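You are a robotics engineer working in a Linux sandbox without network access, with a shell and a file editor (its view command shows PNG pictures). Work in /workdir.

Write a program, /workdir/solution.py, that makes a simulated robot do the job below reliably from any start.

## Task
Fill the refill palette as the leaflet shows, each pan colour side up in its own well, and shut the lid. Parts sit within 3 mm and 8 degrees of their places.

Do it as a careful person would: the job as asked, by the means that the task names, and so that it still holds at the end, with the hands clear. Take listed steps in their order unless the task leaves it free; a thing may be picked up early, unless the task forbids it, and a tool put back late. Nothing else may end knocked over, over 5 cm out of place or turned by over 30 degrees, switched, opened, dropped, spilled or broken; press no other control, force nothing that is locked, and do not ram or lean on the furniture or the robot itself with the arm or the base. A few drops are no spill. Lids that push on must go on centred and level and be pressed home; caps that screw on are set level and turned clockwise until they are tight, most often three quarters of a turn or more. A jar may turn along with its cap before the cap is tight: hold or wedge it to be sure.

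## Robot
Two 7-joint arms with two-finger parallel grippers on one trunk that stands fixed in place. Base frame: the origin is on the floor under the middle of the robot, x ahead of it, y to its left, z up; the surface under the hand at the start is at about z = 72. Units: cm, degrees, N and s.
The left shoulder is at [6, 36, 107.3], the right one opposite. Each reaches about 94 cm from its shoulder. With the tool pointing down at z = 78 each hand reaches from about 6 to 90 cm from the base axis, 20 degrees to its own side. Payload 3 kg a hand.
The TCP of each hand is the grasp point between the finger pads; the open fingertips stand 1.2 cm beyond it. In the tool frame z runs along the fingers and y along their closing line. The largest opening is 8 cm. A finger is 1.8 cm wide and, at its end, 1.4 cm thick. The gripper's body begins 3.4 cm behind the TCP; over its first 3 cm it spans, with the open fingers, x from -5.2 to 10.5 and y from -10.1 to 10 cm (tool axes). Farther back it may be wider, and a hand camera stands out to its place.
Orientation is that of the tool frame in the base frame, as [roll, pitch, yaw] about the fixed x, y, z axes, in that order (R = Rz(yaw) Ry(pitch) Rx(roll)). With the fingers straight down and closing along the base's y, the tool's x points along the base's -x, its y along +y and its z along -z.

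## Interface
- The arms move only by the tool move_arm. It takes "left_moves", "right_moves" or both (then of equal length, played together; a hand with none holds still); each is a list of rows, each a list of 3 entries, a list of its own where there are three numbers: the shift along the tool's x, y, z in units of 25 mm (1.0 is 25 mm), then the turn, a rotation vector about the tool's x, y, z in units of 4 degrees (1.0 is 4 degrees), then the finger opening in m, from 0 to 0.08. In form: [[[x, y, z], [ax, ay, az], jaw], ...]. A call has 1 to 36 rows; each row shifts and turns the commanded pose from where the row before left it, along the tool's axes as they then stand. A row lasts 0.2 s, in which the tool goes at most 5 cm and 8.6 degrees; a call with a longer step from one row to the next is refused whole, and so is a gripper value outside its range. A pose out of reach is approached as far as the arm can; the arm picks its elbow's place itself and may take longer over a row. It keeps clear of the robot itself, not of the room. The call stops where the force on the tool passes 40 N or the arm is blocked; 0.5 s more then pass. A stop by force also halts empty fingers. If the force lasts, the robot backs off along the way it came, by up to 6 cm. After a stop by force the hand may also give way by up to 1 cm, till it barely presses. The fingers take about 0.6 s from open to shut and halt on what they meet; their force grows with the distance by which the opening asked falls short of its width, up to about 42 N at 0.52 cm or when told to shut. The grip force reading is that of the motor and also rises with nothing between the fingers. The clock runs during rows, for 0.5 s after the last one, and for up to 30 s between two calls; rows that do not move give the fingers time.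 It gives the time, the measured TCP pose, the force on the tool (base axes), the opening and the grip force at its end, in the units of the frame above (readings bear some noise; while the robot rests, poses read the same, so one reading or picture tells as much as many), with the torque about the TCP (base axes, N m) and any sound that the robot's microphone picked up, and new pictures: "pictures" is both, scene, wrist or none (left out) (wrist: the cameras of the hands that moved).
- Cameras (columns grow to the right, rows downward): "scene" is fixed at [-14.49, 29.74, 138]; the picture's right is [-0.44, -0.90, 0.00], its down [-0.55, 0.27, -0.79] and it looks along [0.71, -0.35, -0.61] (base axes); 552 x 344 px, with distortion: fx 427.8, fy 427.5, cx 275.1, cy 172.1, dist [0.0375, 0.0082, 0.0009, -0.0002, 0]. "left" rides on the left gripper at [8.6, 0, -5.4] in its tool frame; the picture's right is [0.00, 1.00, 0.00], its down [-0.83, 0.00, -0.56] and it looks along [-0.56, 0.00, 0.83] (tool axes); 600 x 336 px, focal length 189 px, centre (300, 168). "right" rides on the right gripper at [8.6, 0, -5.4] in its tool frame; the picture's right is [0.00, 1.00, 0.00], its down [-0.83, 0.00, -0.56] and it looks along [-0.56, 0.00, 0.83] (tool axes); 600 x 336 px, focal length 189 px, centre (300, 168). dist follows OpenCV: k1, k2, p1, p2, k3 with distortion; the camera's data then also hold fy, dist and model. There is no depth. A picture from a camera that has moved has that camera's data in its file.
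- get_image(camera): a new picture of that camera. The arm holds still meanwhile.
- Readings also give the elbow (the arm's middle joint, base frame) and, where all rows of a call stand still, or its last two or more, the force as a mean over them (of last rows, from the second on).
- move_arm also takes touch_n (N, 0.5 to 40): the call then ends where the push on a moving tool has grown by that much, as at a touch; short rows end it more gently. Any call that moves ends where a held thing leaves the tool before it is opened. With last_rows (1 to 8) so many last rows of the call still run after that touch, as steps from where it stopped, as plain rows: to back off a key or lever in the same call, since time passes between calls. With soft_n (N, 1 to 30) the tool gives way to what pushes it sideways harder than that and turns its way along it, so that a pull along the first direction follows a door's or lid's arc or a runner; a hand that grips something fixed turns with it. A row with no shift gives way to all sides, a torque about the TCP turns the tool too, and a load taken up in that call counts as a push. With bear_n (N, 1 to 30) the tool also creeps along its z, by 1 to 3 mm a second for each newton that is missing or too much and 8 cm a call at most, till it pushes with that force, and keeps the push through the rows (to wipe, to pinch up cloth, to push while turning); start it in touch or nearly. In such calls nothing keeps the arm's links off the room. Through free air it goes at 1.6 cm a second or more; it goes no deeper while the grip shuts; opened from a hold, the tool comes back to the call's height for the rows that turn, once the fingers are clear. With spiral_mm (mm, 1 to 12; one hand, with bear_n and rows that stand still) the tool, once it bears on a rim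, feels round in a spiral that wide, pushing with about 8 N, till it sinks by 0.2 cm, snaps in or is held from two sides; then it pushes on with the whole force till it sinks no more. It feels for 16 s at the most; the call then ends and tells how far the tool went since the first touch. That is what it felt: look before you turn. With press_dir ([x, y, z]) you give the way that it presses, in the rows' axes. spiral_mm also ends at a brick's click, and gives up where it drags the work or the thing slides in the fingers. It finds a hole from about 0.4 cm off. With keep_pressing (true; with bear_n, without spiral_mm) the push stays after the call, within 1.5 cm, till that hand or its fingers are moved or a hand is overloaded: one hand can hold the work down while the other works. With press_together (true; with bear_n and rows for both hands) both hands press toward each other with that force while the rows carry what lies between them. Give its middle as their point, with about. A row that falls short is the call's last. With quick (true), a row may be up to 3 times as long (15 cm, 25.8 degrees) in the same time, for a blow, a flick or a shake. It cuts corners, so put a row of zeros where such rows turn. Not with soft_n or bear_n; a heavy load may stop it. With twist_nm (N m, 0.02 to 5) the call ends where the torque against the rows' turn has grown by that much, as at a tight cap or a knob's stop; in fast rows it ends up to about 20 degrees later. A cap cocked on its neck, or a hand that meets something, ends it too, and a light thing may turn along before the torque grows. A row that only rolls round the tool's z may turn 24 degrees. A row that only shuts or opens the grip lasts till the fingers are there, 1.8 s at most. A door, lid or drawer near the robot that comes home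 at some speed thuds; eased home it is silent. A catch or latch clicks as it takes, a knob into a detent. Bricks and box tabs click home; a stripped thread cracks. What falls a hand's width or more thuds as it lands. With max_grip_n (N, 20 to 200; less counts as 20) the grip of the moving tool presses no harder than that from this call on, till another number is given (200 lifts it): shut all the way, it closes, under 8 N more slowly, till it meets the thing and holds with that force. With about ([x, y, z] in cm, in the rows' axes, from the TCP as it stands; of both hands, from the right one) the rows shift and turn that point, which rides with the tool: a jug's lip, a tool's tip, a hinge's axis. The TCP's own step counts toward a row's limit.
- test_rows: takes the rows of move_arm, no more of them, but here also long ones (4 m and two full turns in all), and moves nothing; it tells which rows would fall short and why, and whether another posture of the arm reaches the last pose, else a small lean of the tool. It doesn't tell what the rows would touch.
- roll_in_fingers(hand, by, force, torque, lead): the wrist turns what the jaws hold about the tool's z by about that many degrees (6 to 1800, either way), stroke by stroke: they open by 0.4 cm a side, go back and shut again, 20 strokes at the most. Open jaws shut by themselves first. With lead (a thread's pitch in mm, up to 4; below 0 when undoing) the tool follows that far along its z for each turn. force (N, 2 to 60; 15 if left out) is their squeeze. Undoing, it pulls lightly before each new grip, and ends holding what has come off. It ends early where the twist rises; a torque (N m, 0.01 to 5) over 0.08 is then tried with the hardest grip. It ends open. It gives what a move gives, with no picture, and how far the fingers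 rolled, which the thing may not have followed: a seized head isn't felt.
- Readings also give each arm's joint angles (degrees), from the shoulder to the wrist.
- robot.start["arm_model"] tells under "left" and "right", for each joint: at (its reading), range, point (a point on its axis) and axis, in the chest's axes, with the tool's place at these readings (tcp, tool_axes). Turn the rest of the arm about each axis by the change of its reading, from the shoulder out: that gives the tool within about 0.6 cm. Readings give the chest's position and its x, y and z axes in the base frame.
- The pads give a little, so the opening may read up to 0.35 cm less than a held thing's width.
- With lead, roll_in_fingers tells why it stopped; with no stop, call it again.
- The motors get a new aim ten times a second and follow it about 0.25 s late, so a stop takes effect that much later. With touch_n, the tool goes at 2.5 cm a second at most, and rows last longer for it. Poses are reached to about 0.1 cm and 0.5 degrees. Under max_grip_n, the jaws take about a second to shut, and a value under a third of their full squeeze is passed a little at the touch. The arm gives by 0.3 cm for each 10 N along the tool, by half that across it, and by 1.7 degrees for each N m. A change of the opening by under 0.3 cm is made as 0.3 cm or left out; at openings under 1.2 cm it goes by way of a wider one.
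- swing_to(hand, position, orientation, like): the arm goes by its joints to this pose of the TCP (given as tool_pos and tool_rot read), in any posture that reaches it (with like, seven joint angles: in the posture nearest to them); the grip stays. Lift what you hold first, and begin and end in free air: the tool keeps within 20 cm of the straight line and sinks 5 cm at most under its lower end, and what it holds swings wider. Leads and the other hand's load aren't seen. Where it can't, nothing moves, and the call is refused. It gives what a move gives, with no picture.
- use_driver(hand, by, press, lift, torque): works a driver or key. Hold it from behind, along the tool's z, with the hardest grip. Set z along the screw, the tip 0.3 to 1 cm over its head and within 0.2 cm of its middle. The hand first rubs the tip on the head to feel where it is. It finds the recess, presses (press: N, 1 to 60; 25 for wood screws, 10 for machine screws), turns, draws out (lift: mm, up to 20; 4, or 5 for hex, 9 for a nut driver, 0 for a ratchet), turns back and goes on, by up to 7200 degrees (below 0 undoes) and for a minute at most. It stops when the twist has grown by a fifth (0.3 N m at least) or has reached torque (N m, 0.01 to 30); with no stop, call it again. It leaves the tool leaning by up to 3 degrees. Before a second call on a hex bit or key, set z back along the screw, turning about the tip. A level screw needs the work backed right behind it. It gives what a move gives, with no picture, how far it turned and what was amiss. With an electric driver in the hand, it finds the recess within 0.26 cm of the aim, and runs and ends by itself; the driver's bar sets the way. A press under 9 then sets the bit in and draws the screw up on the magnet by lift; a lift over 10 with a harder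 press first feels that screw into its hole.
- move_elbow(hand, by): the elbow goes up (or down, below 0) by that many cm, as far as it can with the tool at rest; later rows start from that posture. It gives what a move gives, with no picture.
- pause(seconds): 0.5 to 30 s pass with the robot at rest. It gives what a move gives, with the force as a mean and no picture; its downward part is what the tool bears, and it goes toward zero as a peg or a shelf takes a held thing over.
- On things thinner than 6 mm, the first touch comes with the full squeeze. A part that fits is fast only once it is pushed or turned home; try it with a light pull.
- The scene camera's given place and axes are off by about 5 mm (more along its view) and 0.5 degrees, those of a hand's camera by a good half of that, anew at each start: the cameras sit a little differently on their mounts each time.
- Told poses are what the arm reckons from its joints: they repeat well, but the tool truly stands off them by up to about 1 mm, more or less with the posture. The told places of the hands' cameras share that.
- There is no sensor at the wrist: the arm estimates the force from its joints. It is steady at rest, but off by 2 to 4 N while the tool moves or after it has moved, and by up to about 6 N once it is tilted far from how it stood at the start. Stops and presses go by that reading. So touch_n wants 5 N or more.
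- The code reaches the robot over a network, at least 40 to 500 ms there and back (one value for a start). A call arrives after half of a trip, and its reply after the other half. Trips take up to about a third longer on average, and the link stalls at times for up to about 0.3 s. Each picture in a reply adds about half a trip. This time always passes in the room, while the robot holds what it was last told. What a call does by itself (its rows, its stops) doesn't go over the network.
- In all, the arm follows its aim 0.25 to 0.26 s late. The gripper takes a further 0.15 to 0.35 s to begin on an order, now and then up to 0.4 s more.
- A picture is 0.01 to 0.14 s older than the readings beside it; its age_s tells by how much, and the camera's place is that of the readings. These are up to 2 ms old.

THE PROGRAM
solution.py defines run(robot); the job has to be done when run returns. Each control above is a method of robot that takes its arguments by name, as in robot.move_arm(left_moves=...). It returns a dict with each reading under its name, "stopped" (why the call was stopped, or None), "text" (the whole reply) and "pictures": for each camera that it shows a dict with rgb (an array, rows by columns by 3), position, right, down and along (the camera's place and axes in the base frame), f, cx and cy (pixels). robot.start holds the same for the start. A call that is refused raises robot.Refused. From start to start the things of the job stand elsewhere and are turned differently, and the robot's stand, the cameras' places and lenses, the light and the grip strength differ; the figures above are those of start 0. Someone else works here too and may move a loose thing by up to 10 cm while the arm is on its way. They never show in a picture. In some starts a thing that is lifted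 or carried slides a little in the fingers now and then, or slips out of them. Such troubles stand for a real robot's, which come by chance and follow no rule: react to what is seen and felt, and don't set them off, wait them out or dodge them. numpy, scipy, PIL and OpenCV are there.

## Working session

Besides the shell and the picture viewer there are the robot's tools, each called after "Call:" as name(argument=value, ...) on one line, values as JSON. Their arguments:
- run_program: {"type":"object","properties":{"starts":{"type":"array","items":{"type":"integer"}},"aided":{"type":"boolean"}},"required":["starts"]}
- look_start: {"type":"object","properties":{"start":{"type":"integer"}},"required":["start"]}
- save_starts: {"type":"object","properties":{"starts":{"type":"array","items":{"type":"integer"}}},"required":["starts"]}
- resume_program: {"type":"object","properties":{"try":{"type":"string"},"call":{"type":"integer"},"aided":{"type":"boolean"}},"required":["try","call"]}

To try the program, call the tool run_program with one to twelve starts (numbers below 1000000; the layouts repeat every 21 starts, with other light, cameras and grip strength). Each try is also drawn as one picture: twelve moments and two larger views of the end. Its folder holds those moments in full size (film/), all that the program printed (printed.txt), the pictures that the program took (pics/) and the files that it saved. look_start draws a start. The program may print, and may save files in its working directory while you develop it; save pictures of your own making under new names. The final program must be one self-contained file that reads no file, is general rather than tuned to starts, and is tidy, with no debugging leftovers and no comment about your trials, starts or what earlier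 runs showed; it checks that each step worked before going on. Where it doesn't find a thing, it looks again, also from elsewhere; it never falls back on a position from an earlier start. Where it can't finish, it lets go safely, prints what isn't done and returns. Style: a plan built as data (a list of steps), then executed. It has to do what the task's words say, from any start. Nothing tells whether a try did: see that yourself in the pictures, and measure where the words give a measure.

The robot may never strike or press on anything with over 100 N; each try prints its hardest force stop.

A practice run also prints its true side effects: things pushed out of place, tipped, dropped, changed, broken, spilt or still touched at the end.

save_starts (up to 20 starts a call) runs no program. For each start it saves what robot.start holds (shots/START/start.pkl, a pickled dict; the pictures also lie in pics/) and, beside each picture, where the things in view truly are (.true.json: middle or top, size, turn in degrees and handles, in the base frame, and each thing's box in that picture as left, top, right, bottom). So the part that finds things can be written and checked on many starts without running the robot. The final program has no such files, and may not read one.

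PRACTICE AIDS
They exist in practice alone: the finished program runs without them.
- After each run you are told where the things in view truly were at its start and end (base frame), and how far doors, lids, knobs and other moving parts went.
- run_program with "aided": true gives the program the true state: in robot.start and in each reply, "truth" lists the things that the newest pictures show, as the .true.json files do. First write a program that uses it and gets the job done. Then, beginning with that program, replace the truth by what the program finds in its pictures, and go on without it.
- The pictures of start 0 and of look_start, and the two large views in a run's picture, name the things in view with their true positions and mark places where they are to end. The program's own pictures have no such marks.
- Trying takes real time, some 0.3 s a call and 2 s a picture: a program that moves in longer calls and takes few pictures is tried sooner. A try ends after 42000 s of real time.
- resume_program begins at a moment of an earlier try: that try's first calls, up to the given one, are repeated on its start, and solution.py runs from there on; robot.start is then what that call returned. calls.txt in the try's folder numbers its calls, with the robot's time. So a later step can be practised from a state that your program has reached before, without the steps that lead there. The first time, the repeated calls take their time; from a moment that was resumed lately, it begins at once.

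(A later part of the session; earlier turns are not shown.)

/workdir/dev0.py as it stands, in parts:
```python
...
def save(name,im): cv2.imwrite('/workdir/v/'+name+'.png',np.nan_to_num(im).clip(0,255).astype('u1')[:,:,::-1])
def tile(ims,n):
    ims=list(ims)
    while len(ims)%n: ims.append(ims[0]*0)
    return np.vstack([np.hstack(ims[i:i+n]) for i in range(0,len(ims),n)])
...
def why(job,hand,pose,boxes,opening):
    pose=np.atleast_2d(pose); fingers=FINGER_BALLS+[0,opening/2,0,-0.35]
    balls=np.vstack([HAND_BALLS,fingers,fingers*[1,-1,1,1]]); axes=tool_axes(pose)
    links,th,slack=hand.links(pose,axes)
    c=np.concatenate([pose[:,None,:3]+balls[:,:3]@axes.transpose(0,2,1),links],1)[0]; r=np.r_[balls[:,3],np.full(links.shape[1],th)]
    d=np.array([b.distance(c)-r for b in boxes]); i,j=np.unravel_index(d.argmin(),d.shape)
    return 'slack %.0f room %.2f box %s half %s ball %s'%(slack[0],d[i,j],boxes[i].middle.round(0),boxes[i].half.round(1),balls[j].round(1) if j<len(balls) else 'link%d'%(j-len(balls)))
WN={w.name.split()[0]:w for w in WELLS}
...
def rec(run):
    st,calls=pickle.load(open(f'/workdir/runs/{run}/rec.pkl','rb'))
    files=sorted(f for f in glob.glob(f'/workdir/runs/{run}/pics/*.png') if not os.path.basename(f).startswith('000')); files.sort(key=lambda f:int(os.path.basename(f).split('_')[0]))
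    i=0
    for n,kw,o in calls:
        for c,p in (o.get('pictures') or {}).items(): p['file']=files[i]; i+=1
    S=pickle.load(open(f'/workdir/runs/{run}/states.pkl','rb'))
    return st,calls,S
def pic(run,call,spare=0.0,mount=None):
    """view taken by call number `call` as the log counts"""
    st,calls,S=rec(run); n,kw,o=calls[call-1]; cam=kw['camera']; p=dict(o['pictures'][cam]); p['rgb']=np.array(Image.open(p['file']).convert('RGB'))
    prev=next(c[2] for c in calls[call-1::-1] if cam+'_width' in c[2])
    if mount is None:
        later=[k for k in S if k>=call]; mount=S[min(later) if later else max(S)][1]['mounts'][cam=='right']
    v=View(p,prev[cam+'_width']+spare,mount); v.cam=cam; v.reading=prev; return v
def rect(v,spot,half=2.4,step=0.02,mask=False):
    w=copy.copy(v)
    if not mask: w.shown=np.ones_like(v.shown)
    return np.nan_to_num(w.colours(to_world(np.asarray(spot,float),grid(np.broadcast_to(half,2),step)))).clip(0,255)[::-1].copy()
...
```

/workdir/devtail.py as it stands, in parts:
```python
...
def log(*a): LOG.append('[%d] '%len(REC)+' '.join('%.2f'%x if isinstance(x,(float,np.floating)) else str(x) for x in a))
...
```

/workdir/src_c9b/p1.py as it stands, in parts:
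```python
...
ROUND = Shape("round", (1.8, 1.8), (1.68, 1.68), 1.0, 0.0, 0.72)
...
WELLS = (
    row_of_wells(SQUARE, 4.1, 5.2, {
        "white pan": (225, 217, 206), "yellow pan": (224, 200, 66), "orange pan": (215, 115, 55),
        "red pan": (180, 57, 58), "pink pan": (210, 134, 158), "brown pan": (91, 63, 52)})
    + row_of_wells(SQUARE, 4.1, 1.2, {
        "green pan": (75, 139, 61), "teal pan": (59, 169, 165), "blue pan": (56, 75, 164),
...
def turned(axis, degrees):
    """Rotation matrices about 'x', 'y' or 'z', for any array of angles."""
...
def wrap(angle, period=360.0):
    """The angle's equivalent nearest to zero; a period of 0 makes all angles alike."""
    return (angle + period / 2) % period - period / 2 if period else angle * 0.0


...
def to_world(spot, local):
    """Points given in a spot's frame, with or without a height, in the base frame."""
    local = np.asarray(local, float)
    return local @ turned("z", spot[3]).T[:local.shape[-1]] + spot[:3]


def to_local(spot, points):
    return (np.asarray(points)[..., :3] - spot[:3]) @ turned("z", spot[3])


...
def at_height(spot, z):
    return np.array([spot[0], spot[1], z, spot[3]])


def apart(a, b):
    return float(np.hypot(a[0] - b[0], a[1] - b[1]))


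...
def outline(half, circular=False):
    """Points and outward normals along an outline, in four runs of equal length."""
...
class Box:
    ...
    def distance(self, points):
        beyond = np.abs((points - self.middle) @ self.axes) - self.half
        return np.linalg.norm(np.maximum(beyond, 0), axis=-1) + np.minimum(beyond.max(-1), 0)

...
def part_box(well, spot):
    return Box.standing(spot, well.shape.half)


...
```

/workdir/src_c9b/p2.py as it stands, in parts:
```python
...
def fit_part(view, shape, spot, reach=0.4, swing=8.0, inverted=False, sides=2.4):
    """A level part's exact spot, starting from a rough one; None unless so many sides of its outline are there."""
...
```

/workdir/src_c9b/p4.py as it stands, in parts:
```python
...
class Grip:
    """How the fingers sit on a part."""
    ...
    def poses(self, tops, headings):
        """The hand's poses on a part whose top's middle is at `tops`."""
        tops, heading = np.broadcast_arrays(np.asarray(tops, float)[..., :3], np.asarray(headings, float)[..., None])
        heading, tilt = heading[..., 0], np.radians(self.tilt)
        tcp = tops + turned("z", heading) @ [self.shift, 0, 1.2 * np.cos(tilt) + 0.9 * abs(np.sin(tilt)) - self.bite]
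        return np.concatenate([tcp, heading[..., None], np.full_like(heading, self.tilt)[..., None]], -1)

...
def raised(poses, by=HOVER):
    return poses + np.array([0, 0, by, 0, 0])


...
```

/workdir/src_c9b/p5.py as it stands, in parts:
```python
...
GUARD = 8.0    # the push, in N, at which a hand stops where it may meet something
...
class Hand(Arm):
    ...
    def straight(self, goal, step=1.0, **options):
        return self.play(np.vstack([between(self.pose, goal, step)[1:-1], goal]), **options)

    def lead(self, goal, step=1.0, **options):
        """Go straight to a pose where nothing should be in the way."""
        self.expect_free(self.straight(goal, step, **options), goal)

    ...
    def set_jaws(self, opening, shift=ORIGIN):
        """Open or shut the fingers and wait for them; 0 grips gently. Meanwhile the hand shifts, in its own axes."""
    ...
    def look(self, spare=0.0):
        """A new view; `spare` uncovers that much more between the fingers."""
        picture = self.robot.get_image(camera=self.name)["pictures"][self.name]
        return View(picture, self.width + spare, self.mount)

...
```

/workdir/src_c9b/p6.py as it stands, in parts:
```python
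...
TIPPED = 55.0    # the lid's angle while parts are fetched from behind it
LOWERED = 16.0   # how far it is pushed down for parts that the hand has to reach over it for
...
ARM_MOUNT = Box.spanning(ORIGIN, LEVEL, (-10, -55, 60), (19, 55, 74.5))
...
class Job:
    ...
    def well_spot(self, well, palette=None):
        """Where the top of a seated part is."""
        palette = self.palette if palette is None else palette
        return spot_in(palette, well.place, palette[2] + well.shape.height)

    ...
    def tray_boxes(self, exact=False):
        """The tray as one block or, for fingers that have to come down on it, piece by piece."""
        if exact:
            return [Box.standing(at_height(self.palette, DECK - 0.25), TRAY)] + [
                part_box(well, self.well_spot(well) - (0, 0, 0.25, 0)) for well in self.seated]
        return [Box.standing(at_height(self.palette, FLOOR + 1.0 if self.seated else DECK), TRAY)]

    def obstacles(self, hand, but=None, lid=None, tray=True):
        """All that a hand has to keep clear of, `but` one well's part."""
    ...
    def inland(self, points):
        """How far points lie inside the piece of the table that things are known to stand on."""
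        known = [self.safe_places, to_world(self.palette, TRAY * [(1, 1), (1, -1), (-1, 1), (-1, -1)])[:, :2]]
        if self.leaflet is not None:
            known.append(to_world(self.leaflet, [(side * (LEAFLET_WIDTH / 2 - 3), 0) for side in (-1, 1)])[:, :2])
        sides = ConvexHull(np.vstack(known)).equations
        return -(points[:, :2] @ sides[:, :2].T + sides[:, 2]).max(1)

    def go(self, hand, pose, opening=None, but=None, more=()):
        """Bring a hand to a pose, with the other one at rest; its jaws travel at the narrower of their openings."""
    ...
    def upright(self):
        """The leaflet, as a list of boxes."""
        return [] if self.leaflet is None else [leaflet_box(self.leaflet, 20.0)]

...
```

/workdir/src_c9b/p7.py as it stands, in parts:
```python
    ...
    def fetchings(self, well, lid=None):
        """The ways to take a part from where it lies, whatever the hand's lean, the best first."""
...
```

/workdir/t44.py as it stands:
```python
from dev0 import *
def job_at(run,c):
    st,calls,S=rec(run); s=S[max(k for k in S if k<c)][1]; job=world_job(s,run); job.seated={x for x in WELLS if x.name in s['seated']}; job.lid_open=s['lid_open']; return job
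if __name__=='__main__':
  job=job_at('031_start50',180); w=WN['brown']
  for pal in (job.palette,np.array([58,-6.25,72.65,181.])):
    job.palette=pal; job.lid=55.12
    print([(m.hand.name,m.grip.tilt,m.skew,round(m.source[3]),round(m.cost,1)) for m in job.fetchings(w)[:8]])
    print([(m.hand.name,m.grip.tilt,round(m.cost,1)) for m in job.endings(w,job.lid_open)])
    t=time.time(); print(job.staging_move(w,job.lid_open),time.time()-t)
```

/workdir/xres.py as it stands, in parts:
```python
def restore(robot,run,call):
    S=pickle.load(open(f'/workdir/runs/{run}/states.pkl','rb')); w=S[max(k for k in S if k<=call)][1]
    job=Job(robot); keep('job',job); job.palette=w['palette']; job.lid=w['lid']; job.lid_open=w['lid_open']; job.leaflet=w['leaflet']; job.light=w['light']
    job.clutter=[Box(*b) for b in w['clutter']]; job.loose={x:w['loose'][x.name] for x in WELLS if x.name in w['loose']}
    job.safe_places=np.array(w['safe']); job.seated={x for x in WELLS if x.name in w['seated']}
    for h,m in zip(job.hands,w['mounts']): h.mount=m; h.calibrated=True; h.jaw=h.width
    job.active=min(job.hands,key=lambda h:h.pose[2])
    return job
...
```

```bash
cd /workdir && W=230 ./lg 032_start68 405 620 'TROUBLE|FOUND|STAGE|SEAT|SLIP|candidate|standing|held' | head -50; cat > t47.py <<'E'
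from t44 import *
run='032_start68'
st,calls,S=rec(run)
ims=[]
for c in range(412,430):
    if calls[c-1][0]=='get_image':
        v=pic(run,c); print(c,v.position.round(0)); ims.append(rect(v,(44,9.5,73.3,0),6,0.04))
save('a',tile(ims[:3],3))
E
python t47.py
```

```text
[406] held [-0.37 -0. 0.89 179.79] [0.02 -0.02 0.02 0.21 -0.1]
[411] SLIP first applicator [49.24 6.37 76.4 -20.62 -4.2] stopped in row 8 (left hand): the held thing left the tool 764.40
[411] TROUBLE set the first applicator into its well the part slipped out
[419] standing [51.19 5.32 81.55 150.] 0.06
[434] TROUBLE set the first applicator into its well no hand can get at the first applicator
[449] SEAT first applicator left G12,0 [38.5 -23.8 73.84 210. 12.] [61.45 -0.43 74.49 189.5 12.] 15.72
[456] TROUBLE set the first applicator into its well it lay otherwise than it had seemed
[456] STAGE first applicator left G0,0 42 [38.57 -24.47 73.38 65.69 0.] [38. -24. 73.38 65.69 0.] 19.16
[462] held [-0.01 0.03 0.5 -42.02] [-0.02 0.02 0.02 0.02 0.]
[468] SEAT first applicator left G0,0 [38.1 -24.02 73.68 65.7 0.] [61.45 -0.43 74.33 9.5 0.] 6.34
[473] held [-0.07 0.04 0.7 -0.] [-0. 0.08 -0.08 0. 0.]
[478] held now [0.04 0.02 0.7 0.11] [0.11 0.02 0. 0.11]
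[486] TROUBLE set the second applicator into its well no hand can get at the second applicator
[501] TROUBLE set the second applicator into its well no hand can get at the second applicator
[517] TROUBLE set the second applicator into its well no hand can get at the second applicator
[531] TROUBLE set the second applicator into its well no hand can get at the second applicator
[547] TROUBLE set the second applicator into its well no hand can get at the second applicator
[563] TROUBLE set the second applicator into its well no hand can get at the second applicator
[577] TROUBLE set the second applicator into its well no hand can get at the second applicator
[583] standing [48.4 6.2 80.4 100.] 0.12
[583] candidate False [43.45 9.35 72.9 150.] 0.49 0.03 0.44 [43.6 9.28 73.73 154.7] 73.80 0.56
[583] candidate False [43.15 11.6 72.9 25.] 0.35 0.26 0.38 [42.74 11.58 72.22 15.63] 72.46 0.19
[583] candidate False [51.55 0.8 74.05 145.] 0.26 0.19 0.05 [51.78 1.58 72.36 125.42] 72.64 0.31
[583] candidate False [51.7 0.2 73.55 145.] 0.21 0.19 0.07 [51.8 1.46 71.93 125.56] 72.77 0.34
[583] FOUND second applicator [43.6 9.28 73.73 154.7] 73.80 False
[583] TROUBLE set the highlighter into its well no hand can get at the second applicator
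[597] SEAT highlighter left G0,0 [31.6 -9.25 73.78 75. 0.] [64.84 -3.11 74.43 99.5 0.] 5.21
[606] held [-0.03 0.02 0.72 -74.6] [-0.01 0.03 -0.06 -0.4 0.3]
[609] held now [0.11 -0.03 0.72 0.] [0.15 -0.03 -0. 0.]
415 [56.  5. 88.]
417 [51. 13. 88.]
419 [43.  8. 88.]
422 [ 29.  22. 110.]
424 [ 29.  -2. 110.]
426 [ 46.   0. 110.]
428 [ 50.  26. 109.]
```

View /workdir/v/a.png

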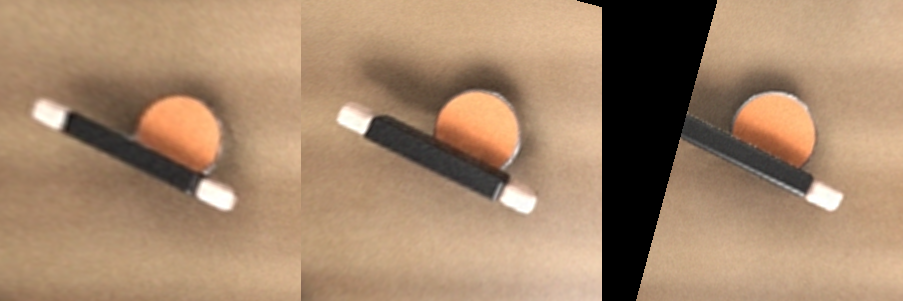

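```bash
cd /workdir && cat > t48.py <<'E'
from t44 import *
run='032_start68'
job=job_at(run,583); w=WN['second']; job.loose[w]=np.array([43.6,9.28,73.73,154.7])
print({k.name:v for k,v in job.loose.items()}, job.lid)
print([(m.hand.name,m.grip,m.skew,round(m.source[3]),round(m.cost,1)) for m in job.fetchings(w)[:8]])
for hand in job.hands:
  for b in (.6,.45,.3):
    for h in (-25.3,154.7):
      pose=Grip(0,0,b).poses(job.loose[w],h); print(hand.name,b,h,why(job,hand,pose,job.obstacles(hand,w),2.0))
E
python t48.py; grep -n "^def \|^class " src/p2.py; sed -n '/^class Find/,/^def assign_parts/p' src/p2.py
```

```text
{'highlighter': array([31.6 , -9.25, 73.  ,  0.  ]), 'rose blush': array([37.9 , -5.05, 73.  ,  0.  ]), 'bronzer': array([35.65,  1.1 , 73.  ,  0.  ]), 'second applicator': array([ 43.6 ,   9.28,  73.73, 154.7 ])} 112.21181029858936
[]
left 0.6 -25.3 slack 11 room -0.92 box [45. 11. 75.] half [0.4 1.2 1.3] ball [ 0.  -2.  -1.4  0.6]
left 0.6 154.7 slack 11 room -0.92 box [45. 11. 75.] half [0.4 1.2 1.3] ball [ 0.   2.  -1.4  0.6]
left 0.45 -25.3 slack 11 room -0.77 box [45. 11. 75.] half [0.4 1.2 1.3] ball [ 0.  -2.  -1.4  0.6]
left 0.45 154.7 slack 11 room -0.77 box [45. 11. 75.] half [0.4 1.2 1.3] ball [ 0.   2.  -1.4  0.6]
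left 0.3 -25.3 slack 11 room -0.72 box [45. 11. 73.] half [1.  1.7 1.3] ball [ 0.6 -2.1  0.8  0. ]
left 0.3 154.7 slack 11 room -0.72 box [45. 11. 73.] half [1.  1.7 1.3] ball [-0.6  2.1  0.8  0. ]
right 0.6 -25.3 slack -147 room -0.92 box [45. 11. 75.] half [0.4 1.2 1.3] ball [ 0.  -2.  -1.4  0.6]
right 0.6 154.7 slack 25 room -0.92 box [45. 11. 75.] half [0.4 1.2 1.3] ball [ 0.   2.  -1.4  0.6]
right 0.45 -25.3 slack -147 room -0.77 box [45. 11. 75.] half [0.4 1.2 1.3] ball [ 0.  -2.  -1.4  0.6]
right 0.45 154.7 slack 25 room -0.77 box [45. 11. 75.] half [0.4 1.2 1.3] ball [ 0.   2.  -1.4  0.6]
right 0.3 -25.3 slack -147 room -0.72 box [45. 11. 73.] half [1.  1.7 1.3] ball [ 0.6 -2.1  0.8  0. ]
right 0.3 154.7 slack 25 room -0.72 box [45. 11. 73.] half [1.  1.7 1.3] ball [-0.6  2.1  0.8  0. ]
11:class View:
70:def grid(half, step):
76:def median(values, axis=0):
84:def mosaic(views, points):
88:def logs(colours):
92:def chroma(colours):
97:def peaks(score, spacing, least):
104:def step_edge(strips):
109:def bright_edge(strips):
114:def face_edge(strips, face):
122:def face_colour(view, shape, spot):
126:def fit_outline(view, spot, half, circular, response, reach=0.5, swing=6.0):
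162:def spot_palette(views, middle, half, yaws, filled):
191:def sight_chips(view, palette, wells, reach):
204:def calibrate(views, palette, mount, filled):
231:def tray_light(views, palette):
239:class Find:
262:def shine(views, shape, spot):
268:def search_parts(views, middle, half, light, base=TABLE, shapes=(SQUARE, ROUND, STICK)):
319:def search_standing(views, shape, middle, half, light, base):
340:def find_lid(views, palette, light):
359:def find_leaflet(views, light, palette):
400:def find_clutter(views, light, known):
424:def assign_parts(finds, wells, known):
439:def fit_handle(view, spot, reach, swing):
448:def fit_part(view, shape, spot, reach=0.4, swing=8.0, inverted=False, sides=2.4):
460:def fit_askew(views, shape, spot, inverted=False):
487:def fit_palette(view, palette, filled, focus):
class Find:
    """Something that looks like a part."""
    shape: Shape
    spot: np.ndarray
    score: float
    colour: np.ndarray    # as it would look in the tray's light
    shine: float          # how much that differs from view to view

    def mismatch(self, colour):
        colour = np.asarray(colour, float)
        hue = np.linalg.norm(chroma(self.colour) - chroma(colour))
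        return float(np.hypot(hue, 0.7 * (logs(self.colour) - logs(colour)).mean()))

    def is_tin(self):
        """Whether it is a pan's underside, which has no colour and shines differently from each side."""
        return self.shine > 0.28 and self.mismatch(TIN_COLOUR * np.clip(self.colour.mean() / 150, 0.7, 2.0)) < 0.2

    def passes_for(self, well):
        """Whether it shows a colour, and no other well's colour suits it clearly better."""
        least = min(self.mismatch(other.colour) for other in WELLS if other.shape is self.shape)
        return self.mismatch(well.colour) < min(least + 0.1, 0.6) and (self.shape is STICK or not self.is_tin())


def shine(views, shape, spot):
    faces = np.array([face_colour(view, shape, spot) for view in views if view.shows(spot)]).reshape(-1, 3)
    hues = chroma(faces[faces.max(1) < 240])
    return float(np.hypot(np.ptp(logs(faces).mean(1)), 4 * np.linalg.norm(np.ptp(hues, 0)))) if len(hues) else 0.0


def search_parts(views, middle, half, light, base=TABLE, shapes=(SQUARE, ROUND, STICK)):
    """Everything with a part's outline and a plain face that lies on the height `base`."""
    step, border = 0.15, 24
    field = grid(np.add(half, border * step), step) + middle[:2]
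    picture = mosaic(views, np.dstack([field, np.full(field.shape[:2], base + 0.95)])) / light
    tones = logs(picture).astype(np.float32)
    dx, dy = (np.nan_to_num(ndimage.gaussian_filter(tones, (0.7, 0.7, 0), order=order))
              for order in ((0, 1, 0), (1, 0, 0)))
    slopes = [np.linalg.norm(dx * np.cos(a) + dy * np.sin(a), axis=-1) for a in np.arange(12) * np.pi / 12]
    slopes = [(slope / (slope + 0.08)).astype(np.float32) for slope in slopes]
    edges = [cv2.dilate(slopes[k] - 0.6 * slopes[k - 6], np.ones((2, 2))) for k in range(12)]
    busy = np.where(np.isnan(tones[..., 0]), 1, np.maximum(slopes[0], slopes[6]))
    rows, columns = np.array(busy.shape) - 2 * border

    def shifted(image, point):
        column, row = np.round(point / step).astype(int) + border
        return image[row:row + rows, column:column + columns]

    finds = []
    for shape in shapes:
        rim = np.add(shape.face, 0.07 * (shape is not STICK))
        points, normals = (part[1::3] for part in outline(rim, shape is ROUND))
        inside = np.unique(points * [0.5, 0.0 if shape is STICK else 0.5], axis=0)
        yaws = np.arange(0, shape.period or 1, 5 if shape is STICK else 10)
        scores = []
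        for yaw in yaws:
            turn = turned("z", yaw)[:2, :2].T
            bins = np.round((np.degrees(np.arctan2(normals[:, 1], normals[:, 0])) + yaw) / 15).astype(int) % 12
            sides = np.array([shifted(edges[k], point) for k, point in zip(bins, points @ turn)])
            sides = sides.reshape(4, -1, rows, columns).mean(1)
            plain = np.mean([shifted(busy, point) for point in inside @ turn], 0)
            scores.append(0.5 * sides.mean(0) + 0.5 * sides.min(0) - (0.2 if shape is STICK else 0.5) * plain)
        best = np.max(scores, 0)
        for row, column in peaks(best, 15, 0.1)[:60]:
            yaw = yaws[np.argmax([score[row, column] for score in scores])]
            spot = np.array([*field[row + border, column + border], base + shape.height, yaw])
            around = outline(np.add(shape.half, 1.1), shape is not STICK)[0]
            face, table = (median(mosaic(views, to_world(spot, part[None]))[0]) / light for part in (inside, around))
            if base == TABLE and not chroma(table)[0] > 0.08:
                continue
            shade = table.mean() / TRAY_COLOUR.mean() / (TABLE_SHADE if base == TABLE else 1.0)
            if shape is STICK:
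                tips = mosaic(views, to_world(spot, [[(x, 0, -0.2) for x in (-3.6, 3.6)]]))[0] / light
                if not (tips.mean(1) > max(0.9 * table.mean(), 1.5 * face.mean())).all():
                    continue
                face = face * shade * np.mean(STICK_COLOUR) / face.mean()
            if np.isfinite(shade * face.sum()):
                finds.append(Find(shape, spot, float(best[row, column]), face / shade, shine(views, shape, spot)))
    return finds


def search_standing(views, shape, middle, half, light, base):
    """The clearest strip of bare tin that could be the top of a pan on its edge: its spot, and its score."""
    step = 0.15
    field = grid((half, half), step) + middle[:2]
    colours = np.array([view.colours(np.dstack([field, np.full(field.shape[:2], base + 2 * shape.half[0] - 0.1)]))
                        for view in views]) / light
    red, yellow = np.moveaxis(np.abs(chroma(colours)), -1, 0)
    tin = np.clip((0.085 - red) / 0.05, 0, 1) * (yellow < 0.2) * (colours.mean(-1) > 60)
    hidden = ndimage.maximum_filter(np.isnan(tin), (1, 15, 15))
    best = None, 0.0
    for yaw in range(0, 180, 10):
        across, along = np.moveaxis(np.abs(grid((1.65, 1.65), step) @ turned("z", yaw)[:2, :2]), -1, 0)
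        strip, flanks = (along < 1.0) & (across < 0.35), (along < 1.0) & (np.abs(across - 0.95) < 0.25)
        scores = [cv2.filter2D(image, -1, strip / strip.sum() - flanks / flanks.sum()) for image in np.nan_to_num(tin)]
        score = np.where(hidden, 1, scores).min(0) * ((~hidden).sum(0) > 2)
        at = np.unravel_index(score.argmax(), score.shape)
        if score[at] > best[1]:
            best = np.array([*field[at], base + 2 * shape.half[0], yaw]), float(score[at])
    return best


def find_lid(views, palette, light):
    """The lid's angle, from the green of its frame; None where the frame does not show."""
    along = np.linspace(0, 1, 24)[:, None]
    x, y = TRAY[0] - 0.2, 0.2 - LID_LENGTH
    bars = np.vstack([np.add(a, along * np.subtract(b, a)) for a, b in (
        ((-x, y), (x, y)), ((-x, y / 3), (-x, y)), ((x, y / 3), (x, y)))])
    frame = np.vstack([np.c_[bars, np.full(len(bars), depth)] for depth in (0.15, 0.45, 0.75)])
    angles = np.arange(-4, 135, 0.5)
    hinge, axes = lid_frame(palette, angles)
    colours = np.concatenate([view.colours(hinge + frame @ axes.transpose(0, 2, 1)) for view in views], 1)
    green = np.clip(0.2 - chroma(colours / light)[..., 0] / 0.2, 0, 1)
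    score = np.nansum(green, 1) / (np.isfinite(green).sum(1) + 20)
    log('lid', score.max(), np.median(score), angles[score.argmax()])  #DBG
    if score.max() < 0.15 + 2 * np.median(score):
        return None
    weight = np.maximum(score - 0.8 * score.max(), 0) * (np.abs(angles - angles[score.argmax()]) < 6)
    return float(angles @ weight / weight.sum())


def find_leaflet(views, light, palette):
    """The spot of the leaflet's foot, where pale paper rises from the ruddy table; None without one."""
    edge = LEAFLET_WIDTH / 2
    rim = np.array([(x, 0, 0, -1) for x in np.linspace(1 - edge, edge - 1, 16)]
                   + [(side * edge, y, side, 0) for side in (-1, 1) for y in (2, 5, 8, 11, 14)])

    def contrast(feet, gap):
        tones = []
        for side in (-1, 1):
            local = np.c_[rim[:, :2] + side * gap * rim[:, 2:], np.zeros(len(rim))]
            points = feet[:, None, :3] + local @ leaflet_axes(feet[:, 3]).transpose(0, 2, 1)
            tones.append(np.array([np.clip(chroma(view.colours(points) / light)[..., 0], 0.09, 0.17)
                                   for view in views]))
        step = np.nan_to_num(median((tones[1] - tones[0]) / 0.08))
        return np.where(rim[:, 2] == 0, 1.0, 0.7) @ step.T / len(rim)

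    def printed(foot):
        """How well the views agree on what is printed on the sheet."""
        sheet = foot[:3] + (grid((edge - 2, 8), 0.4) + (0, 10)) @ leaflet_axes(foot[3]).T[:2]
        inks = [chroma(view.colours(sheet)).reshape(-1, 2) for view in views]
        inks = np.array([np.nan_to_num(ink - median(ink)).ravel() for ink in inks])
        agreement = inks @ inks.T
        return (agreement.sum() - agreement.trace()) / (agreement.trace() + 50)

    trials = np.array([(*(palette[:2] + shift), TABLE, np.degrees(np.arctan2(shift[1], shift[0])) - 90 + turn)
                       for shift in grid((54, 54), 3.0).reshape(-1, 2) if 12 < np.hypot(*shift) < 54
                       for turn in range(-60, 61, 10)])
    feet = []
    for foot in trials[np.argsort(-contrast(trials, 2.5))[:400]]:
        if len(feet) < 14 and all(apart(foot, other) > 8 for other in feet):
            feet.append(foot)
    feet = np.array(feet)
    nudges = np.array([(x, y, 0, 2 * t) for x in (-1, 0, 1) for y in (-1, 0, 1) for t in (-1, 0, 1)])
    for size in np.repeat([2.0, 1.0, 0.5, 0.25], 3):
        trials = feet[:, None] + nudges * size
        scores = contrast(trials.reshape(-1, 4), size).reshape(len(feet), -1)
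        feet = trials[np.arange(len(feet)), scores.argmax(1)]
    scores = contrast(feet, 0.8) * np.clip([printed(foot) for foot in feet], 0, 1)
    return feet[scores.argmax()] if scores.max() > 0.15 else None


def find_clutter(views, light, known):
    """Boxes around strongly coloured things that stand on the table, other than the `known` boxes."""
    step = 0.5
    field = grid((45, 55), step) + (65, 5)
    table = median(chroma(mosaic(views, np.dstack([field, np.full(field.shape[:2], TABLE)])) / light).reshape(-1, 2))
    boxes, solid = [], np.ones(field.shape[:2], bool)
    for z in TABLE + np.arange(1.2, 17, 1.5):
        points = np.dstack([field, np.full(field.shape[:2], z)])
        hues = np.array([chroma(view.colours(points) / light) - table for view in views])
        shown = np.isfinite(hues[..., 0])
        odd = shown & ndimage.maximum_filter((hues > 0.2).any(-1), (1, 3, 3))
        borne = ndimage.binary_dilation(solid, iterations=3)
        solid = borne & (odd.sum(0) >= np.maximum(3, 0.85 * shown.sum(0)))
        for box in known:
            solid &= box.distance(points * [1, 1, 0] + [0, 0, TABLE]) > 1.0
        labels, count = ndimage.label(solid)
        for label in range(1, count + 1):
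            cells = field[labels == label].astype(np.float32)
            if len(cells) >= 3:
                (x, y), size, yaw = cv2.minAreaRect(cells)
                boxes.append(Box(np.array([x, y, z]), turned("z", yaw), np.r_[np.array(size) / 2 + 0.2, 1.3]))
    return boxes


def assign_parts(finds, wells, known):
```

```bash
cd /workdir && cat > mc.py <<'E'
from t44 import *
def layouts():
    out={}
    for d in sorted(glob.glob('runs/0[23]*')):
        r=os.path.basename(d)
        m=re.match(r'\d+_start(\d+)$',r)
        if m and os.path.exists(d+'/states.pkl') and open(d+'/log.txt').read().count('SEAT')>10: out[int(m[1])%21]=r
    return out
def first_job(r):
    c=int(re.search(r'\[(\d+)\] (SEAT|STAGE|PUSH)',open(f'runs/{r}/log.txt').read())[1]); return job_at(r,c+2)
def gap(job,w,spot):
    pts=to_world(at_height(spot,72.5),np.vstack([outline(w.shape.half,w.shape is ROUND)[0],[[0,0]]]))
    boxes=[ARM_MOUNT]+job.clutter+[part_box(o,s) for o,s in job.loose.items() if o is not w]+job.upright()+job.tray_boxes()
    return min(b.distance(pts).min() for b in boxes)
if __name__=='__main__':
  mode=sys.argv[1]; rng=np.random.default_rng(1); bad=[]; n=0
  for k,r in sorted(layouts().items()):
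    job=first_job(r); loose=dict(job.loose)
    for i,w in enumerate(WELLS):
        if w not in loose: continue
        job.seated=set(WELLS[:i]); job.loose={o:s for o,s in loose.items() if o not in job.seated}
        got=0
        for _ in range(40):
            if mode=='A':
                a=rng.uniform(0,7); d=rng.uniform(5,10); spot=loose[w]+(d*np.cos(a),d*np.sin(a),0,rng.uniform(-15,15))
            else:
                t=rng.random(); spot=loose[w].copy(); spot[:2]+=t*(job.well_spot(w)-spot)[:2]+rng.normal(size=2)*1.5; spot[3]=rng.uniform(0,180)
            if gap(job,w,spot)<(0.5 if mode=='A' else 0) or job.inland(spot[None])[0]<-8: continue
            job.loose[w]=spot; n+=1; got+=1
            if not any(job.fetchings(w,l) for l in (job.lid_open,TIPPED,LOWERED)):
                bad.append((r,i,spot)); print(r,w.name,spot.round(1),'reach %.1f gap %.1f'%(min(apart(spot,h.shoulder) for h in job.hands),gap(job,w,spot)),'local',to_local(job.palette,spot)[:2].round(0),'leaf %.1f'%min([b.distance(spot[:3]) for b in job.upright()]+[99]),'clut %.1f'%min([b.distance(spot[:3]) for b in job.clutter]+[99]),flush=True)
            if got==3: break
  print(n,len(bad),len(layouts())); pickle.dump(bad,open(f'v/bad{mode}.pkl','wb'))
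E
(OMP_NUM_THREADS=1 timeout 570 python mc.py A > v/mcA.txt 2>&1 &  OMP_NUM_THREADS=1 timeout 570 python mc.py B > v/mcB.txt 2>&1; wait); wc -l v/mc?.txt; tail -n 1 v/mc?.txt
```

```text
  51 v/mcA.txt
  26 v/mcB.txt
  77 total
==> v/mcA.txt <==
1128 50 21

==> v/mcB.txt <==
1125 25 21
```

```bash
cd /workdir && for f in v/mcA.txt v/mcB.txt; do sed -E 's/^0[0-9]+_start//; s/ +/ /g; s/\[ /[/g; s/ \]/]/g; s/ pan//; s/ applicator/ app/; s/ 7[23]\.[0-9]? / /' $f | sort -t']' -k2 ; done
```

```text
1128 50 21
57 first app [22.2 17.7 71.5] reach 24.5 gap 1.5 local [21. -24.] leaf 45.6 clut 67.1
73 first app [35.2 -32.9 45.1] reach 29.4 gap 0.5 local [-25. 14.] leaf 3.4 clut 56.2
66 first app [30.6 -13. 161.8] reach 33.7 gap 1.0 local [25. -18.] leaf 17.0 clut 55.2
48 first app [24.9 7.8 93.1] reach 34.0 gap 1.0 local [-11. 30.] leaf 36.1 clut 62.8
74 second app [32.5 11.1 90.] reach 36.4 gap 0.6 local [18. -10.] leaf 31.9 clut 54.9
57 first app [25. 3.9 87.] reach 37.3 gap 1.0 local [21. -10.] leaf 31.6 clut 61.7
57 first app [21.5 2.1 93.4] reach 37.3 gap 1.8 local [24. -9.] leaf 31.1 clut 65.0
30 first app [38.4 11.5 57.6] reach 40.6 gap 1.0 local [14. -9.] leaf 33.6 clut 49.4
82 second app [45.4 -25.8 146.9] reach 40.7 gap 1.6 local [-27. 6.] leaf 3.6 clut 45.4
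70 second app [46.1 10.2 155.3] reach 47.7 gap 0.7 local [-7. -11.] leaf 37.8 clut 49.1
66 pink [81.8 -32.1 51.6] reach 75.9 gap 1.4 local [25. 36.] leaf 3.1 clut 7.9
57 purple [84.6 -17. 52.7] reach 80.9 gap 0.5 local [-34. 21.] leaf 10.8 clut 1.9
74 white [82. -7. 73.3] reach 81.3 gap 0.7 local [-32. 8.] leaf 23.3 clut 3.8
56 blue [83.7 -2.9 27.2] reach 84.4 gap 1.7 local [-6. 22.] leaf 3.1 clut 28.6
70 brown [91.3 25.5 54.8] reach 85.9 gap 2.1 local [18. 30.] leaf 15.3 clut 3.8
56 red [92.6 34.6 5.2] reach 86.6 gap 0.8 local [-41. 4.] leaf 31.9 clut 2.2
68 red [86.9 -2.7 56.5] reach 87.5 gap 2.8 local [-32. 0.] leaf 32.5 clut 6.0
39 grey [90.9 13.7 80.4] reach 87.8 gap 14.0 local [-36. -25.] leaf 41.3 clut 15.5
58 purple [89. 6.7 8.8] reach 88.0 gap 7.5 local [-41. -12.] leaf 38.6 clut 9.0
39 red [87.3 2.1 25.1] reach 88.1 gap 2.8 local [-33. -13.] leaf 29.8 clut 4.4
57 grey [90.2 9.7 32.9] reach 88.2 gap 10.2 local [-45. -4.] leaf 35.7 clut 11.7
82 yellow [86.6 -0.3 21.7] reach 88.2 gap 6.2 local [7. -29.] leaf 36.0 clut 8.1
58 black [93.1 21.4 73.2] reach 88.3 gap 21.2 local [-44. -27.] leaf 53.5 clut 22.8
63 teal [87.8 2.7 77.9] reach 88.3 gap 3.5 local [-3. -35.] leaf 34.1 clut 5.0
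71 purple [91.7 14.5 -1.4] reach 88.3 gap 7.8 local [-34. -21.] leaf 52.8 clut 21.8
39 red [89.3 6.4 20.1] reach 88.5 gap 1.7 local [-35. -17.] leaf 34.3 clut 8.7
74 pink [88.1 2.7 57.5] reach 88.6 gap 3.3 local [-38. -2.] leaf 34.8 clut 5.0
56 grey [87.6 -0.8 74.7] reach 88.8 gap 1.3 local [-11. 24.] leaf 3.1 clut 24.5
54 green [92.1 14.1 17.9] reach 88.8 gap 14.1 local [-45. -9.] leaf 44.5 clut 15.6
70 brown [93.3 16.9 36.6] reach 89.4 gap 5.6 local [25. 24.] leaf 7.0 clut 8.1
68 pink [89.8 -4.8 5.5] reach 89.5 gap 1.3 local [-34. 3.] leaf 31.9 clut 2.7
54 green [92.1 11.1 18.1] reach 89.6 gap 11.3 local [-44. -6.] leaf 42.0 clut 12.6
63 red [91.8 10. 19.1] reach 89.7 gap 8.7 local [3. -41.] leaf 42.4 clut 11.5
56 grey [91.5 8.3 76.4] reach 89.8 gap 7.5 local [-20. 21.] leaf 9.3 clut 15.1
70 red [96.3 43. -1.7] reach 90.5 gap 2.4 local [11. 46.] leaf 31.3 clut 4.1
20 red [94.9 17.7 5.8] reach 90.7 gap 13.1 local [-44. -17.] leaf 54.3 clut 18.8
71 teal [91.4 -5.1 3.5] reach 90.8 gap 0.8 local [-33. -1.] leaf 35.4 clut 2.2
56 teal [96.7 41.9 26.7] reach 90.8 gap 0.9 local [-49. 3.] leaf 36.7 clut 1.7
56 grey [91. 4.1 75.4] reach 90.8 gap 4.1 local [-17. 23.] leaf 5.8 clut 18.5
73 white [91.1 -3.9 7.2] reach 90.9 gap 2.0 local [13. -36.] leaf 29.7 clut 3.4
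20 red [91.9 5.9 17.5] reach 91.0 gap 6.0 local [-41. -5.] leaf 42.9 clut 7.2
74 brown [91.2 3. 42.8] reach 91.4 gap 3.9 local [-41. -2.] leaf 36.9 clut 5.1
56 pink [92.9 7.7 83.9] reach 91.4 gap 6.3 local [-20. 22.] leaf 8.1 clut 14.6
30 purple [95.6 16.9 15.8] reach 91.6 gap 16.5 local [-43. -18.] leaf 52.0 clut 18.1
68 brown [95.1 13.1 76.7] reach 92.0 gap 17.3 local [-42. -14.] leaf 50.3 clut 18.9
73 teal [92.1 2.8 16.4] reach 92.2 gap 8.5 local [20. -36.] leaf 36.3 clut 9.9
71 teal [91.6 -0.6 -1.1] reach 92.6 gap 3.7 local [-34. -5.] leaf 39.3 clut 6.7
68 brown [92.4 2.2 91.3] reach 92.8 gap 7.8 local [-38. -4.] leaf 39.2 clut 9.3
64 teal [94.8 8.7 63.8] reach 92.9 gap 8.9 local [-40. -10.] leaf 39.0 clut 10.3
64 teal [97. 12.1 54.1] reach 94.1 gap 12.2 local [-42. -14.] leaf 43.1 clut 13.9
1125 25 21
73 first app [40.8 -25.2 30.4] reach 36.5 gap 0.5 local [-16. 10.] leaf 2.8 clut 49.7
57 first app [29.9 7.9 128.2] reach 37.0 gap 0.3 local [15. -13.] leaf 34.6 clut 57.3
59 first app [38. -13.6 41.4] reach 39.1 gap 1.1 local [12. 12.] leaf 15.1 clut 48.0
59 first app [38.6 -12.1 5.8] reach 40.4 gap 2.0 local [11. 11.] leaf 16.5 clut 47.3
59 first app [38.6 -11.6 12.1] reach 40.7 gap 1.6 local [11. 10.] leaf 17.0 clut 47.3
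67 first app [37.7 8.1 44.] reach 42.2 gap 0.3 local [-21. -8.] leaf 38.7 clut 55.5
30 first app [41.6 11.9 166.1] reach 43.0 gap 0.5 local [11. -9.] leaf 34.6 clut 46.4
57 second app [38.7 6.3 4.5] reach 44.2 gap 1.3 local [7. -10.] leaf 32.2 clut 48.4
64 second app [39.8 -6.8 93.5] reach 44.7 gap 0.5 local [14. 8.] leaf 20.6 clut 46.0
55 first app [42. 8.2 35.1] reach 45.5 gap 0.1 local [9. -15.] leaf 36.5 clut 46.4
20 first app [35.2 0.1 89.2] reach 46.3 gap 1.6 local [15. 1.] leaf 24.0 clut 50.7
54 first app [47. 13.4 176.4] reach 46.8 gap 0.1 local [-0. -16.] leaf 35.4 clut 41.8
70 second app [42.7 5.7 122.3] reach 47.6 gap 0.6 local [-6. -17.] leaf 37.3 clut 54.0
71 first app [42.5 -0.5 98.5] reach 50.9 gap 1.6 local [15. -6.] leaf 31.0 clut 48.8
73 second app [46.4 3.1 60.8] reach 52.1 gap 0.7 local [13. 9.] leaf 31.4 clut 45.6
55 first app [48.5 3.5 5.2] reach 53.5 gap 1.9 local [3. -10.] leaf 31.4 clut 38.8
70 second app [50.2 5.1 35.6] reach 53.9 gap 0.2 local [-0. -12.] leaf 31.4 clut 47.6
44 first app [48.7 2.3 30.5] reach 54.4 gap 0.0 local [1. -10.] leaf 31.4 clut 38.5
39 first app [50.7 1.4 157.7] reach 56.6 gap 0.4 local [3. -10.] leaf 26.0 clut 35.3
68 black [61.4 -16.5 121.9] reach 58.7 gap 0.3 local [-4. 10.] leaf 15.4 clut 29.5
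57 teal [61.8 -9.8 47.4] reach 61.6 gap 0.9 local [-13. 10.] leaf 14.1 clut 24.5
73 brown [62.7 -10.8 141.4] reach 62.1 gap 0.2 local [2. -10.] leaf 19.1 clut 28.1
66 black [62.3 -6.8 3.7] reach 63.4 gap 0.0 local [8. 9.] leaf 23.7 clut 23.6
57 white [63.8 -5. 86.1] reach 65.6 gap 1.1 local [-16. 6.] leaf 18.7 clut 22.5
68 brown [89.2 7.3 92.6] reach 88.0 gap 13.3 local [-35. -9.] leaf 42.6 clut 14.6
```

```bash
cd /workdir && cat build.py devtail.py; ls -t x*.py | head -3; cat $(ls -t x[0-9]*.py | head -1)
```

```text
import sys,re
order=['p1','p0hand','p2','p3','p4','p5','p6','p7','p8']
import os
core=''.join(open(f'/workdir/src/{f}.py').read().strip('\n')+('\n\n' if f in('p6','p7') else '\n\n\n') for f in order if os.path.exists(f'/workdir/src/{f}.py')).rstrip('\n')+'\n'
if __name__=='__main__':
    if sys.argv[1]=='final':
        out=''.join(l for l in core.splitlines(True) if not l.rstrip().endswith('#DBG'))
    else:
        out=core+open('/workdir/devtail.py').read()+(open(sys.argv[2]).read() if len(sys.argv)>2 else '')
    open('/workdir/solution.py','w').write(out); print(len(out.splitlines()),'lines')

import pickle, time, traceback
np.set_printoptions(suppress=True, linewidth=250, precision=2, legacy='1.25')
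LOG=[]; KEPT={}; REC=[]; CAP=1500
def log(*a): LOG.append('[%d] '%len(REC)+' '.join('%.2f'%x if isinstance(x,(float,np.floating)) else str(x) for x in a))
def keep(k,v): KEPT[k]=v
class Recorder:
    def __init__(s,r): s.r=r; s.start=r.start; s.Refused=r.Refused
    def __getattr__(s,n):
        def call(**kw):
            if len(REC)>=CAP: raise RuntimeError('call cap')
            out=getattr(s.r,n)(**kw)
            REC.append((n,kw,{k:({c:{a:b for a,b in p.items() if a!='rgb'} for c,p in v.items()} if k=='pictures' else v) for k,v in out.items()})); return out
        return call
_run=globals().get('run')
def state(job): return dict(palette=job.palette,lid=job.lid,lid_open=job.lid_open,leaflet=job.leaflet,light=job.light,clutter=[(b.middle,b.axes,b.half) for b in job.clutter],loose={w.name:s.copy() for w,s in job.loose.items()},seated=[w.name for w in job.seated],mounts=[h.mount for h in job.hands],calibrated=[h.calibrated for h in job.hands],active=job.active.name,safe=list(job.safe_places))
STATES={}
_attempt=attempt
def attempt(job,step):
    STATES[len(REC)]=(step.aim,state(job)); log('STEP',step.aim)
    return _attempt(job,step)
def run(robot):
    t0=time.time()
    try: _run(Recorder(robot))
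    except Exception: print(traceback.format_exc()[-500:]); log(traceback.format_exc())
    finally:
        last=next((c[2]['text'] for c in REC[::-1] if 'stops so far' in c[2].get('text','') or 'hardest' in c[2].get('text','')),'')
        print(len(REC),'calls; slips',sum(' SLIP ' in l for l in LOG),'troubles',sum(' TROUBLE ' in l for l in LOG),[l for l in last.splitlines() if 'hardest' in l])
        log('real',time.time()-t0,'cpu',time.process_time())
        open('log.txt','w').write('\n'.join(LOG)+'\n')
        pickle.dump(({k:v for k,v in robot.start.items() if k!='pictures'},REC),open('rec.pkl','wb'))
        pickle.dump(STATES,open('states.pkl','wb'))
x4.py
xres.py
xflip.py

def restore(robot,run,call):
    S=pickle.load(open(f'/workdir/runs/{run}/states.pkl','rb')); w=S[max(k for k in S if k<=call)][1]
    job=Job(robot); keep('job',job); job.palette=w['palette']; job.lid=w['lid']; job.lid_open=w['lid_open']; job.leaflet=w['leaflet']; job.light=w['light']
    job.clutter=[Box(*b) for b in w['clutter']]; job.loose={x:w['loose'][x.name] for x in WELLS if x.name in w['loose']}
    job.safe_places=np.array(w['safe']); job.seated={x for x in WELLS if x.name in w['seated']}
    for h,m in zip(job.hands,w['mounts']): h.mount=m; h.calibrated=True; h.jaw=h.width
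    job.active=min(job.hands,key=lambda h:h.pose[2])
    return job
WN={w.name.split()[0]:w for w in WELLS}
def _run(robot):
    run='026_start24'; ims=[]
    R=pickle.load(open(f'/workdir/runs/{run}/rec.pkl','rb'))[1]
    for c in range(164,228):
        n,kw,o=R[c-1]; getattr(robot,n)(**kw)
        if c>173 and (len(kw.get('left_moves') or kw.get('right_moves') or [])>8 or c>222):
            robot.pause(seconds=1.0); p=robot.get_image(camera='scene')['pictures']['scene']; d=np.array([56,4,78])-p['position']; u,v=[int(p[k]+p['f']*(d@p[a])/(d@p['along'])) for k,a in (('cx','right'),('cy','down'))]
            im=cv2.resize(p['rgb'][v-70:v+70,u-95:u+95].astype('u1'),(190,140)); cv2.putText(im,str(c),(3,15),0,.5,(255,255,0),2); ims.append(im)
    while len(ims)%6: ims.append(ims[0]*0)
    cv2.imwrite('all.png',np.vstack([np.hstack(ims[i:i+6]) for i in range(0,len(ims),6)])[:,:,::-1])
```

```bash
cd /workdir && grep STEP runs/032_start73/log.txt | head -12 | cut -c1-60 && cat xres.py > x5.py && cat >> x5.py <<'E'
def _run(robot):
    job=restore(robot,'032_start73',241)
    hand=job.hands[0]
    for name,tilt,head,dirn in (('purple',42,-16,164),('grey',0,0,200),('first',0,None,None),('second',0,None,None)):
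        w=WN[name]; spot=job.loose[w]
        if head is None:
            if spot[1]<0: continue
            head=wrap(spot[3]+90-100,180)+100; dirn=head+180
        along=np.r_[turned('z',dirn)[:,0],0,0]
        pose=Grip(tilt,0,0).poses(spot,head)+0.8*along
        job.go(hand,raised(pose),4.0)
        a=fit_part(hand.look(),w.shape,spot,0.7,10.0,sides=1.85); print(name,'before',spot,a)
        if a is None: continue
        pose=Grip(tilt,0,0).poses(a,head)+0.8*along
        hand.set_jaws(0.0)
        hand.lead(raised(pose,0.5),touch_n=GUARD)
        hand.straight(raised(pose,-0.25),0.14,touch_n=5); print('touch',hand.pose-pose,hand.reading['left_wrist_force'])
        hand.straight(hand.pose+3*along,0.4,bear_n=5,press_dir=(-hand.axes[2]).tolist()); print('drawn',hand.pose-pose,hand.reading['left_wrist_force'],hand.reading['stopped'])
        hand.straight(raised(hand.pose)); hand.set_jaws(4.0)
        e=a+3*along[:4]; job.loose[w]=e
        print('after',e,fit_part(hand.look(),w.shape,e,1.0,15.0,sides=1.85))
E
python build.py dev x5.py
```

```text
[0] STEP raise the hands
[6] STEP find the palette and its parts
[30] STEP calibrate the right hand's camera
[45] STEP set the white pan into its well
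[83] STEP set the yellow pan into its well
[102] STEP set the orange pan into its well
[121] STEP set the red pan into its well
[149] STEP set the pink pan into its well
[181] STEP set the brown pan into its well
[206] STEP set the green pan into its well
[239] STEP set the teal pan into its well
[335] STEP set the blue pan into its well
2142 lines
```

Call:
resume_program(try="032_start73", call=261)

```text
start 73: the program ran to its end; ended at 451 s after 28 calls; force stops 0; side effects: none; picture: runs/033_start73/film.png
truly, at the start (base frame, cm): refill palette middle [53.1, -10.8, 72.6], turned 81.0 degrees; white eyeshadow pan middle [84.5, -0.4, 72.5], turned -3.0 degrees; yellow eyeshadow pan middle [77.5, 0.7, 72.5], turned -55.0 degrees; orange eyeshadow pan middle [52.7, 10.6, 72.5], turned 67.0 degrees; red eyeshadow pan middle [82.2, -13.0, 72.5], turned 79.0 degrees; pink eyeshadow pan middle [86.9, -22.7, 72.5], turned -44.0 degrees; brown eyeshadow pan middle [67.2, -14.6, 72.5], turned 123.0 degrees; green eyeshadow pan middle [68.3, -3.0, 72.5], turned -157.0 degrees; teal eyeshadow pan middle [86.9, 4.5, 72.5], turned -71.0 degrees; blue eyeshadow pan middle [75.0, -10.4, 72.5], turned 111.0 degrees; purple eyeshadow pan middle [82.1, 13.9, 72.5], turned -144.0 degrees; grey eyeshadow pan middle [61.6, 12.1, 72.5], turned -13.0 degrees; black eyeshadow pan middle [78.8, -22.6, 72.5], turned 95.0 degrees; highlighter pan middle [37.4, -4.7, 72.5], turned 76.0 degrees; rose blush pan middle [30.1, 3.5, 72.5], turned -73.0 degrees; peach blush pan middle [30.2, -7.4, 72.5], turned 13.0 degrees
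truly, at the end (base frame, cm): refill palette middle [53.1, -11.3, 72.6], turned 82.0 degrees; white eyeshadow pan middle [46.5, -20.7, 73.2], turned -8.0 degrees; yellow eyeshadow pan middle [47.1, -16.6, 73.2], turned 82.0 degrees; orange eyeshadow pan middle [47.6, -12.6, 73.2], turned 82.0 degrees; red eyeshadow pan middle [48.2, -8.6, 73.2], turned -98.0 degrees; pink eyeshadow pan middle [48.8, -4.5, 73.2], turned 82.0 degrees; brown eyeshadow pan middle [49.5, -0.4, 73.2], turned 172.0 degrees; green eyeshadow pan middle [50.4, -21.3, 73.1], turned 172.0 degrees; teal eyeshadow pan middle [92.3, 4.4, 72.5], turned -64.0 degrees; blue eyeshadow pan middle [75.0, -10.4, 72.5], turned 111.0 degrees; purple eyeshadow pan middle [79.4, 14.6, 72.5], turned -145.0 degrees; grey eyeshadow pan middle [59.0, 11.1, 72.5], turned -13.0 degrees; black eyeshadow pan middle [78.8, -22.6, 72.5], turned 95.0 degrees; highlighter pan middle [37.4, -4.7, 72.5], turned 76.0 degrees; rose blush pan middle [30.1, 3.5, 72.5], turned -73.0 degrees; peach blush pan middle [30.2, -7.4, 72.5], turned 13.0 degrees
purple before [82. 14. 73. 40.] [82.17 13.97 73.   35.51]
touch [ 0.05  0.02  0.01  0.   -0.1 ] [0.0, -0.6, -1.0]
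drawn [-2.7   0.77  0.01 -0.1   0.1 ] [-0.6, -1.0, 3.8] None
after [79.28 14.8  73.   35.51] [79.46 14.65 73.   35.26]
grey before [61.6 12.2 73.  80. ] [61.59 12.14 73.   77.07]
touch [ 0.03 -0.08  0.03  0.    0.2 ] [-1.1, -1.2, 2.6]
drawn [-2.61 -1.06  0.04  0.1   0.  ] [1.8, 0.1, 4.7] None
after [58.78 11.11 73.   77.07] [59.01 11.14 73.   77.17]
second before [38.8  9.5 72.9 40. ] [38.75  9.5  72.9  42.17]
touch [ 0.05 -0.02  0.06  0.1   0.1 ] [-3.0, 1.2, 3.5]
drawn [ 1.88 -2.14  0.08  0.3  -0.3 ] [-2.8, 3.8, 4.4] None
after [40.68  7.2  72.9  42.17] [40.6   7.37 72.9  41.9 ]
28 calls; slips 0 troubles 0 []
```

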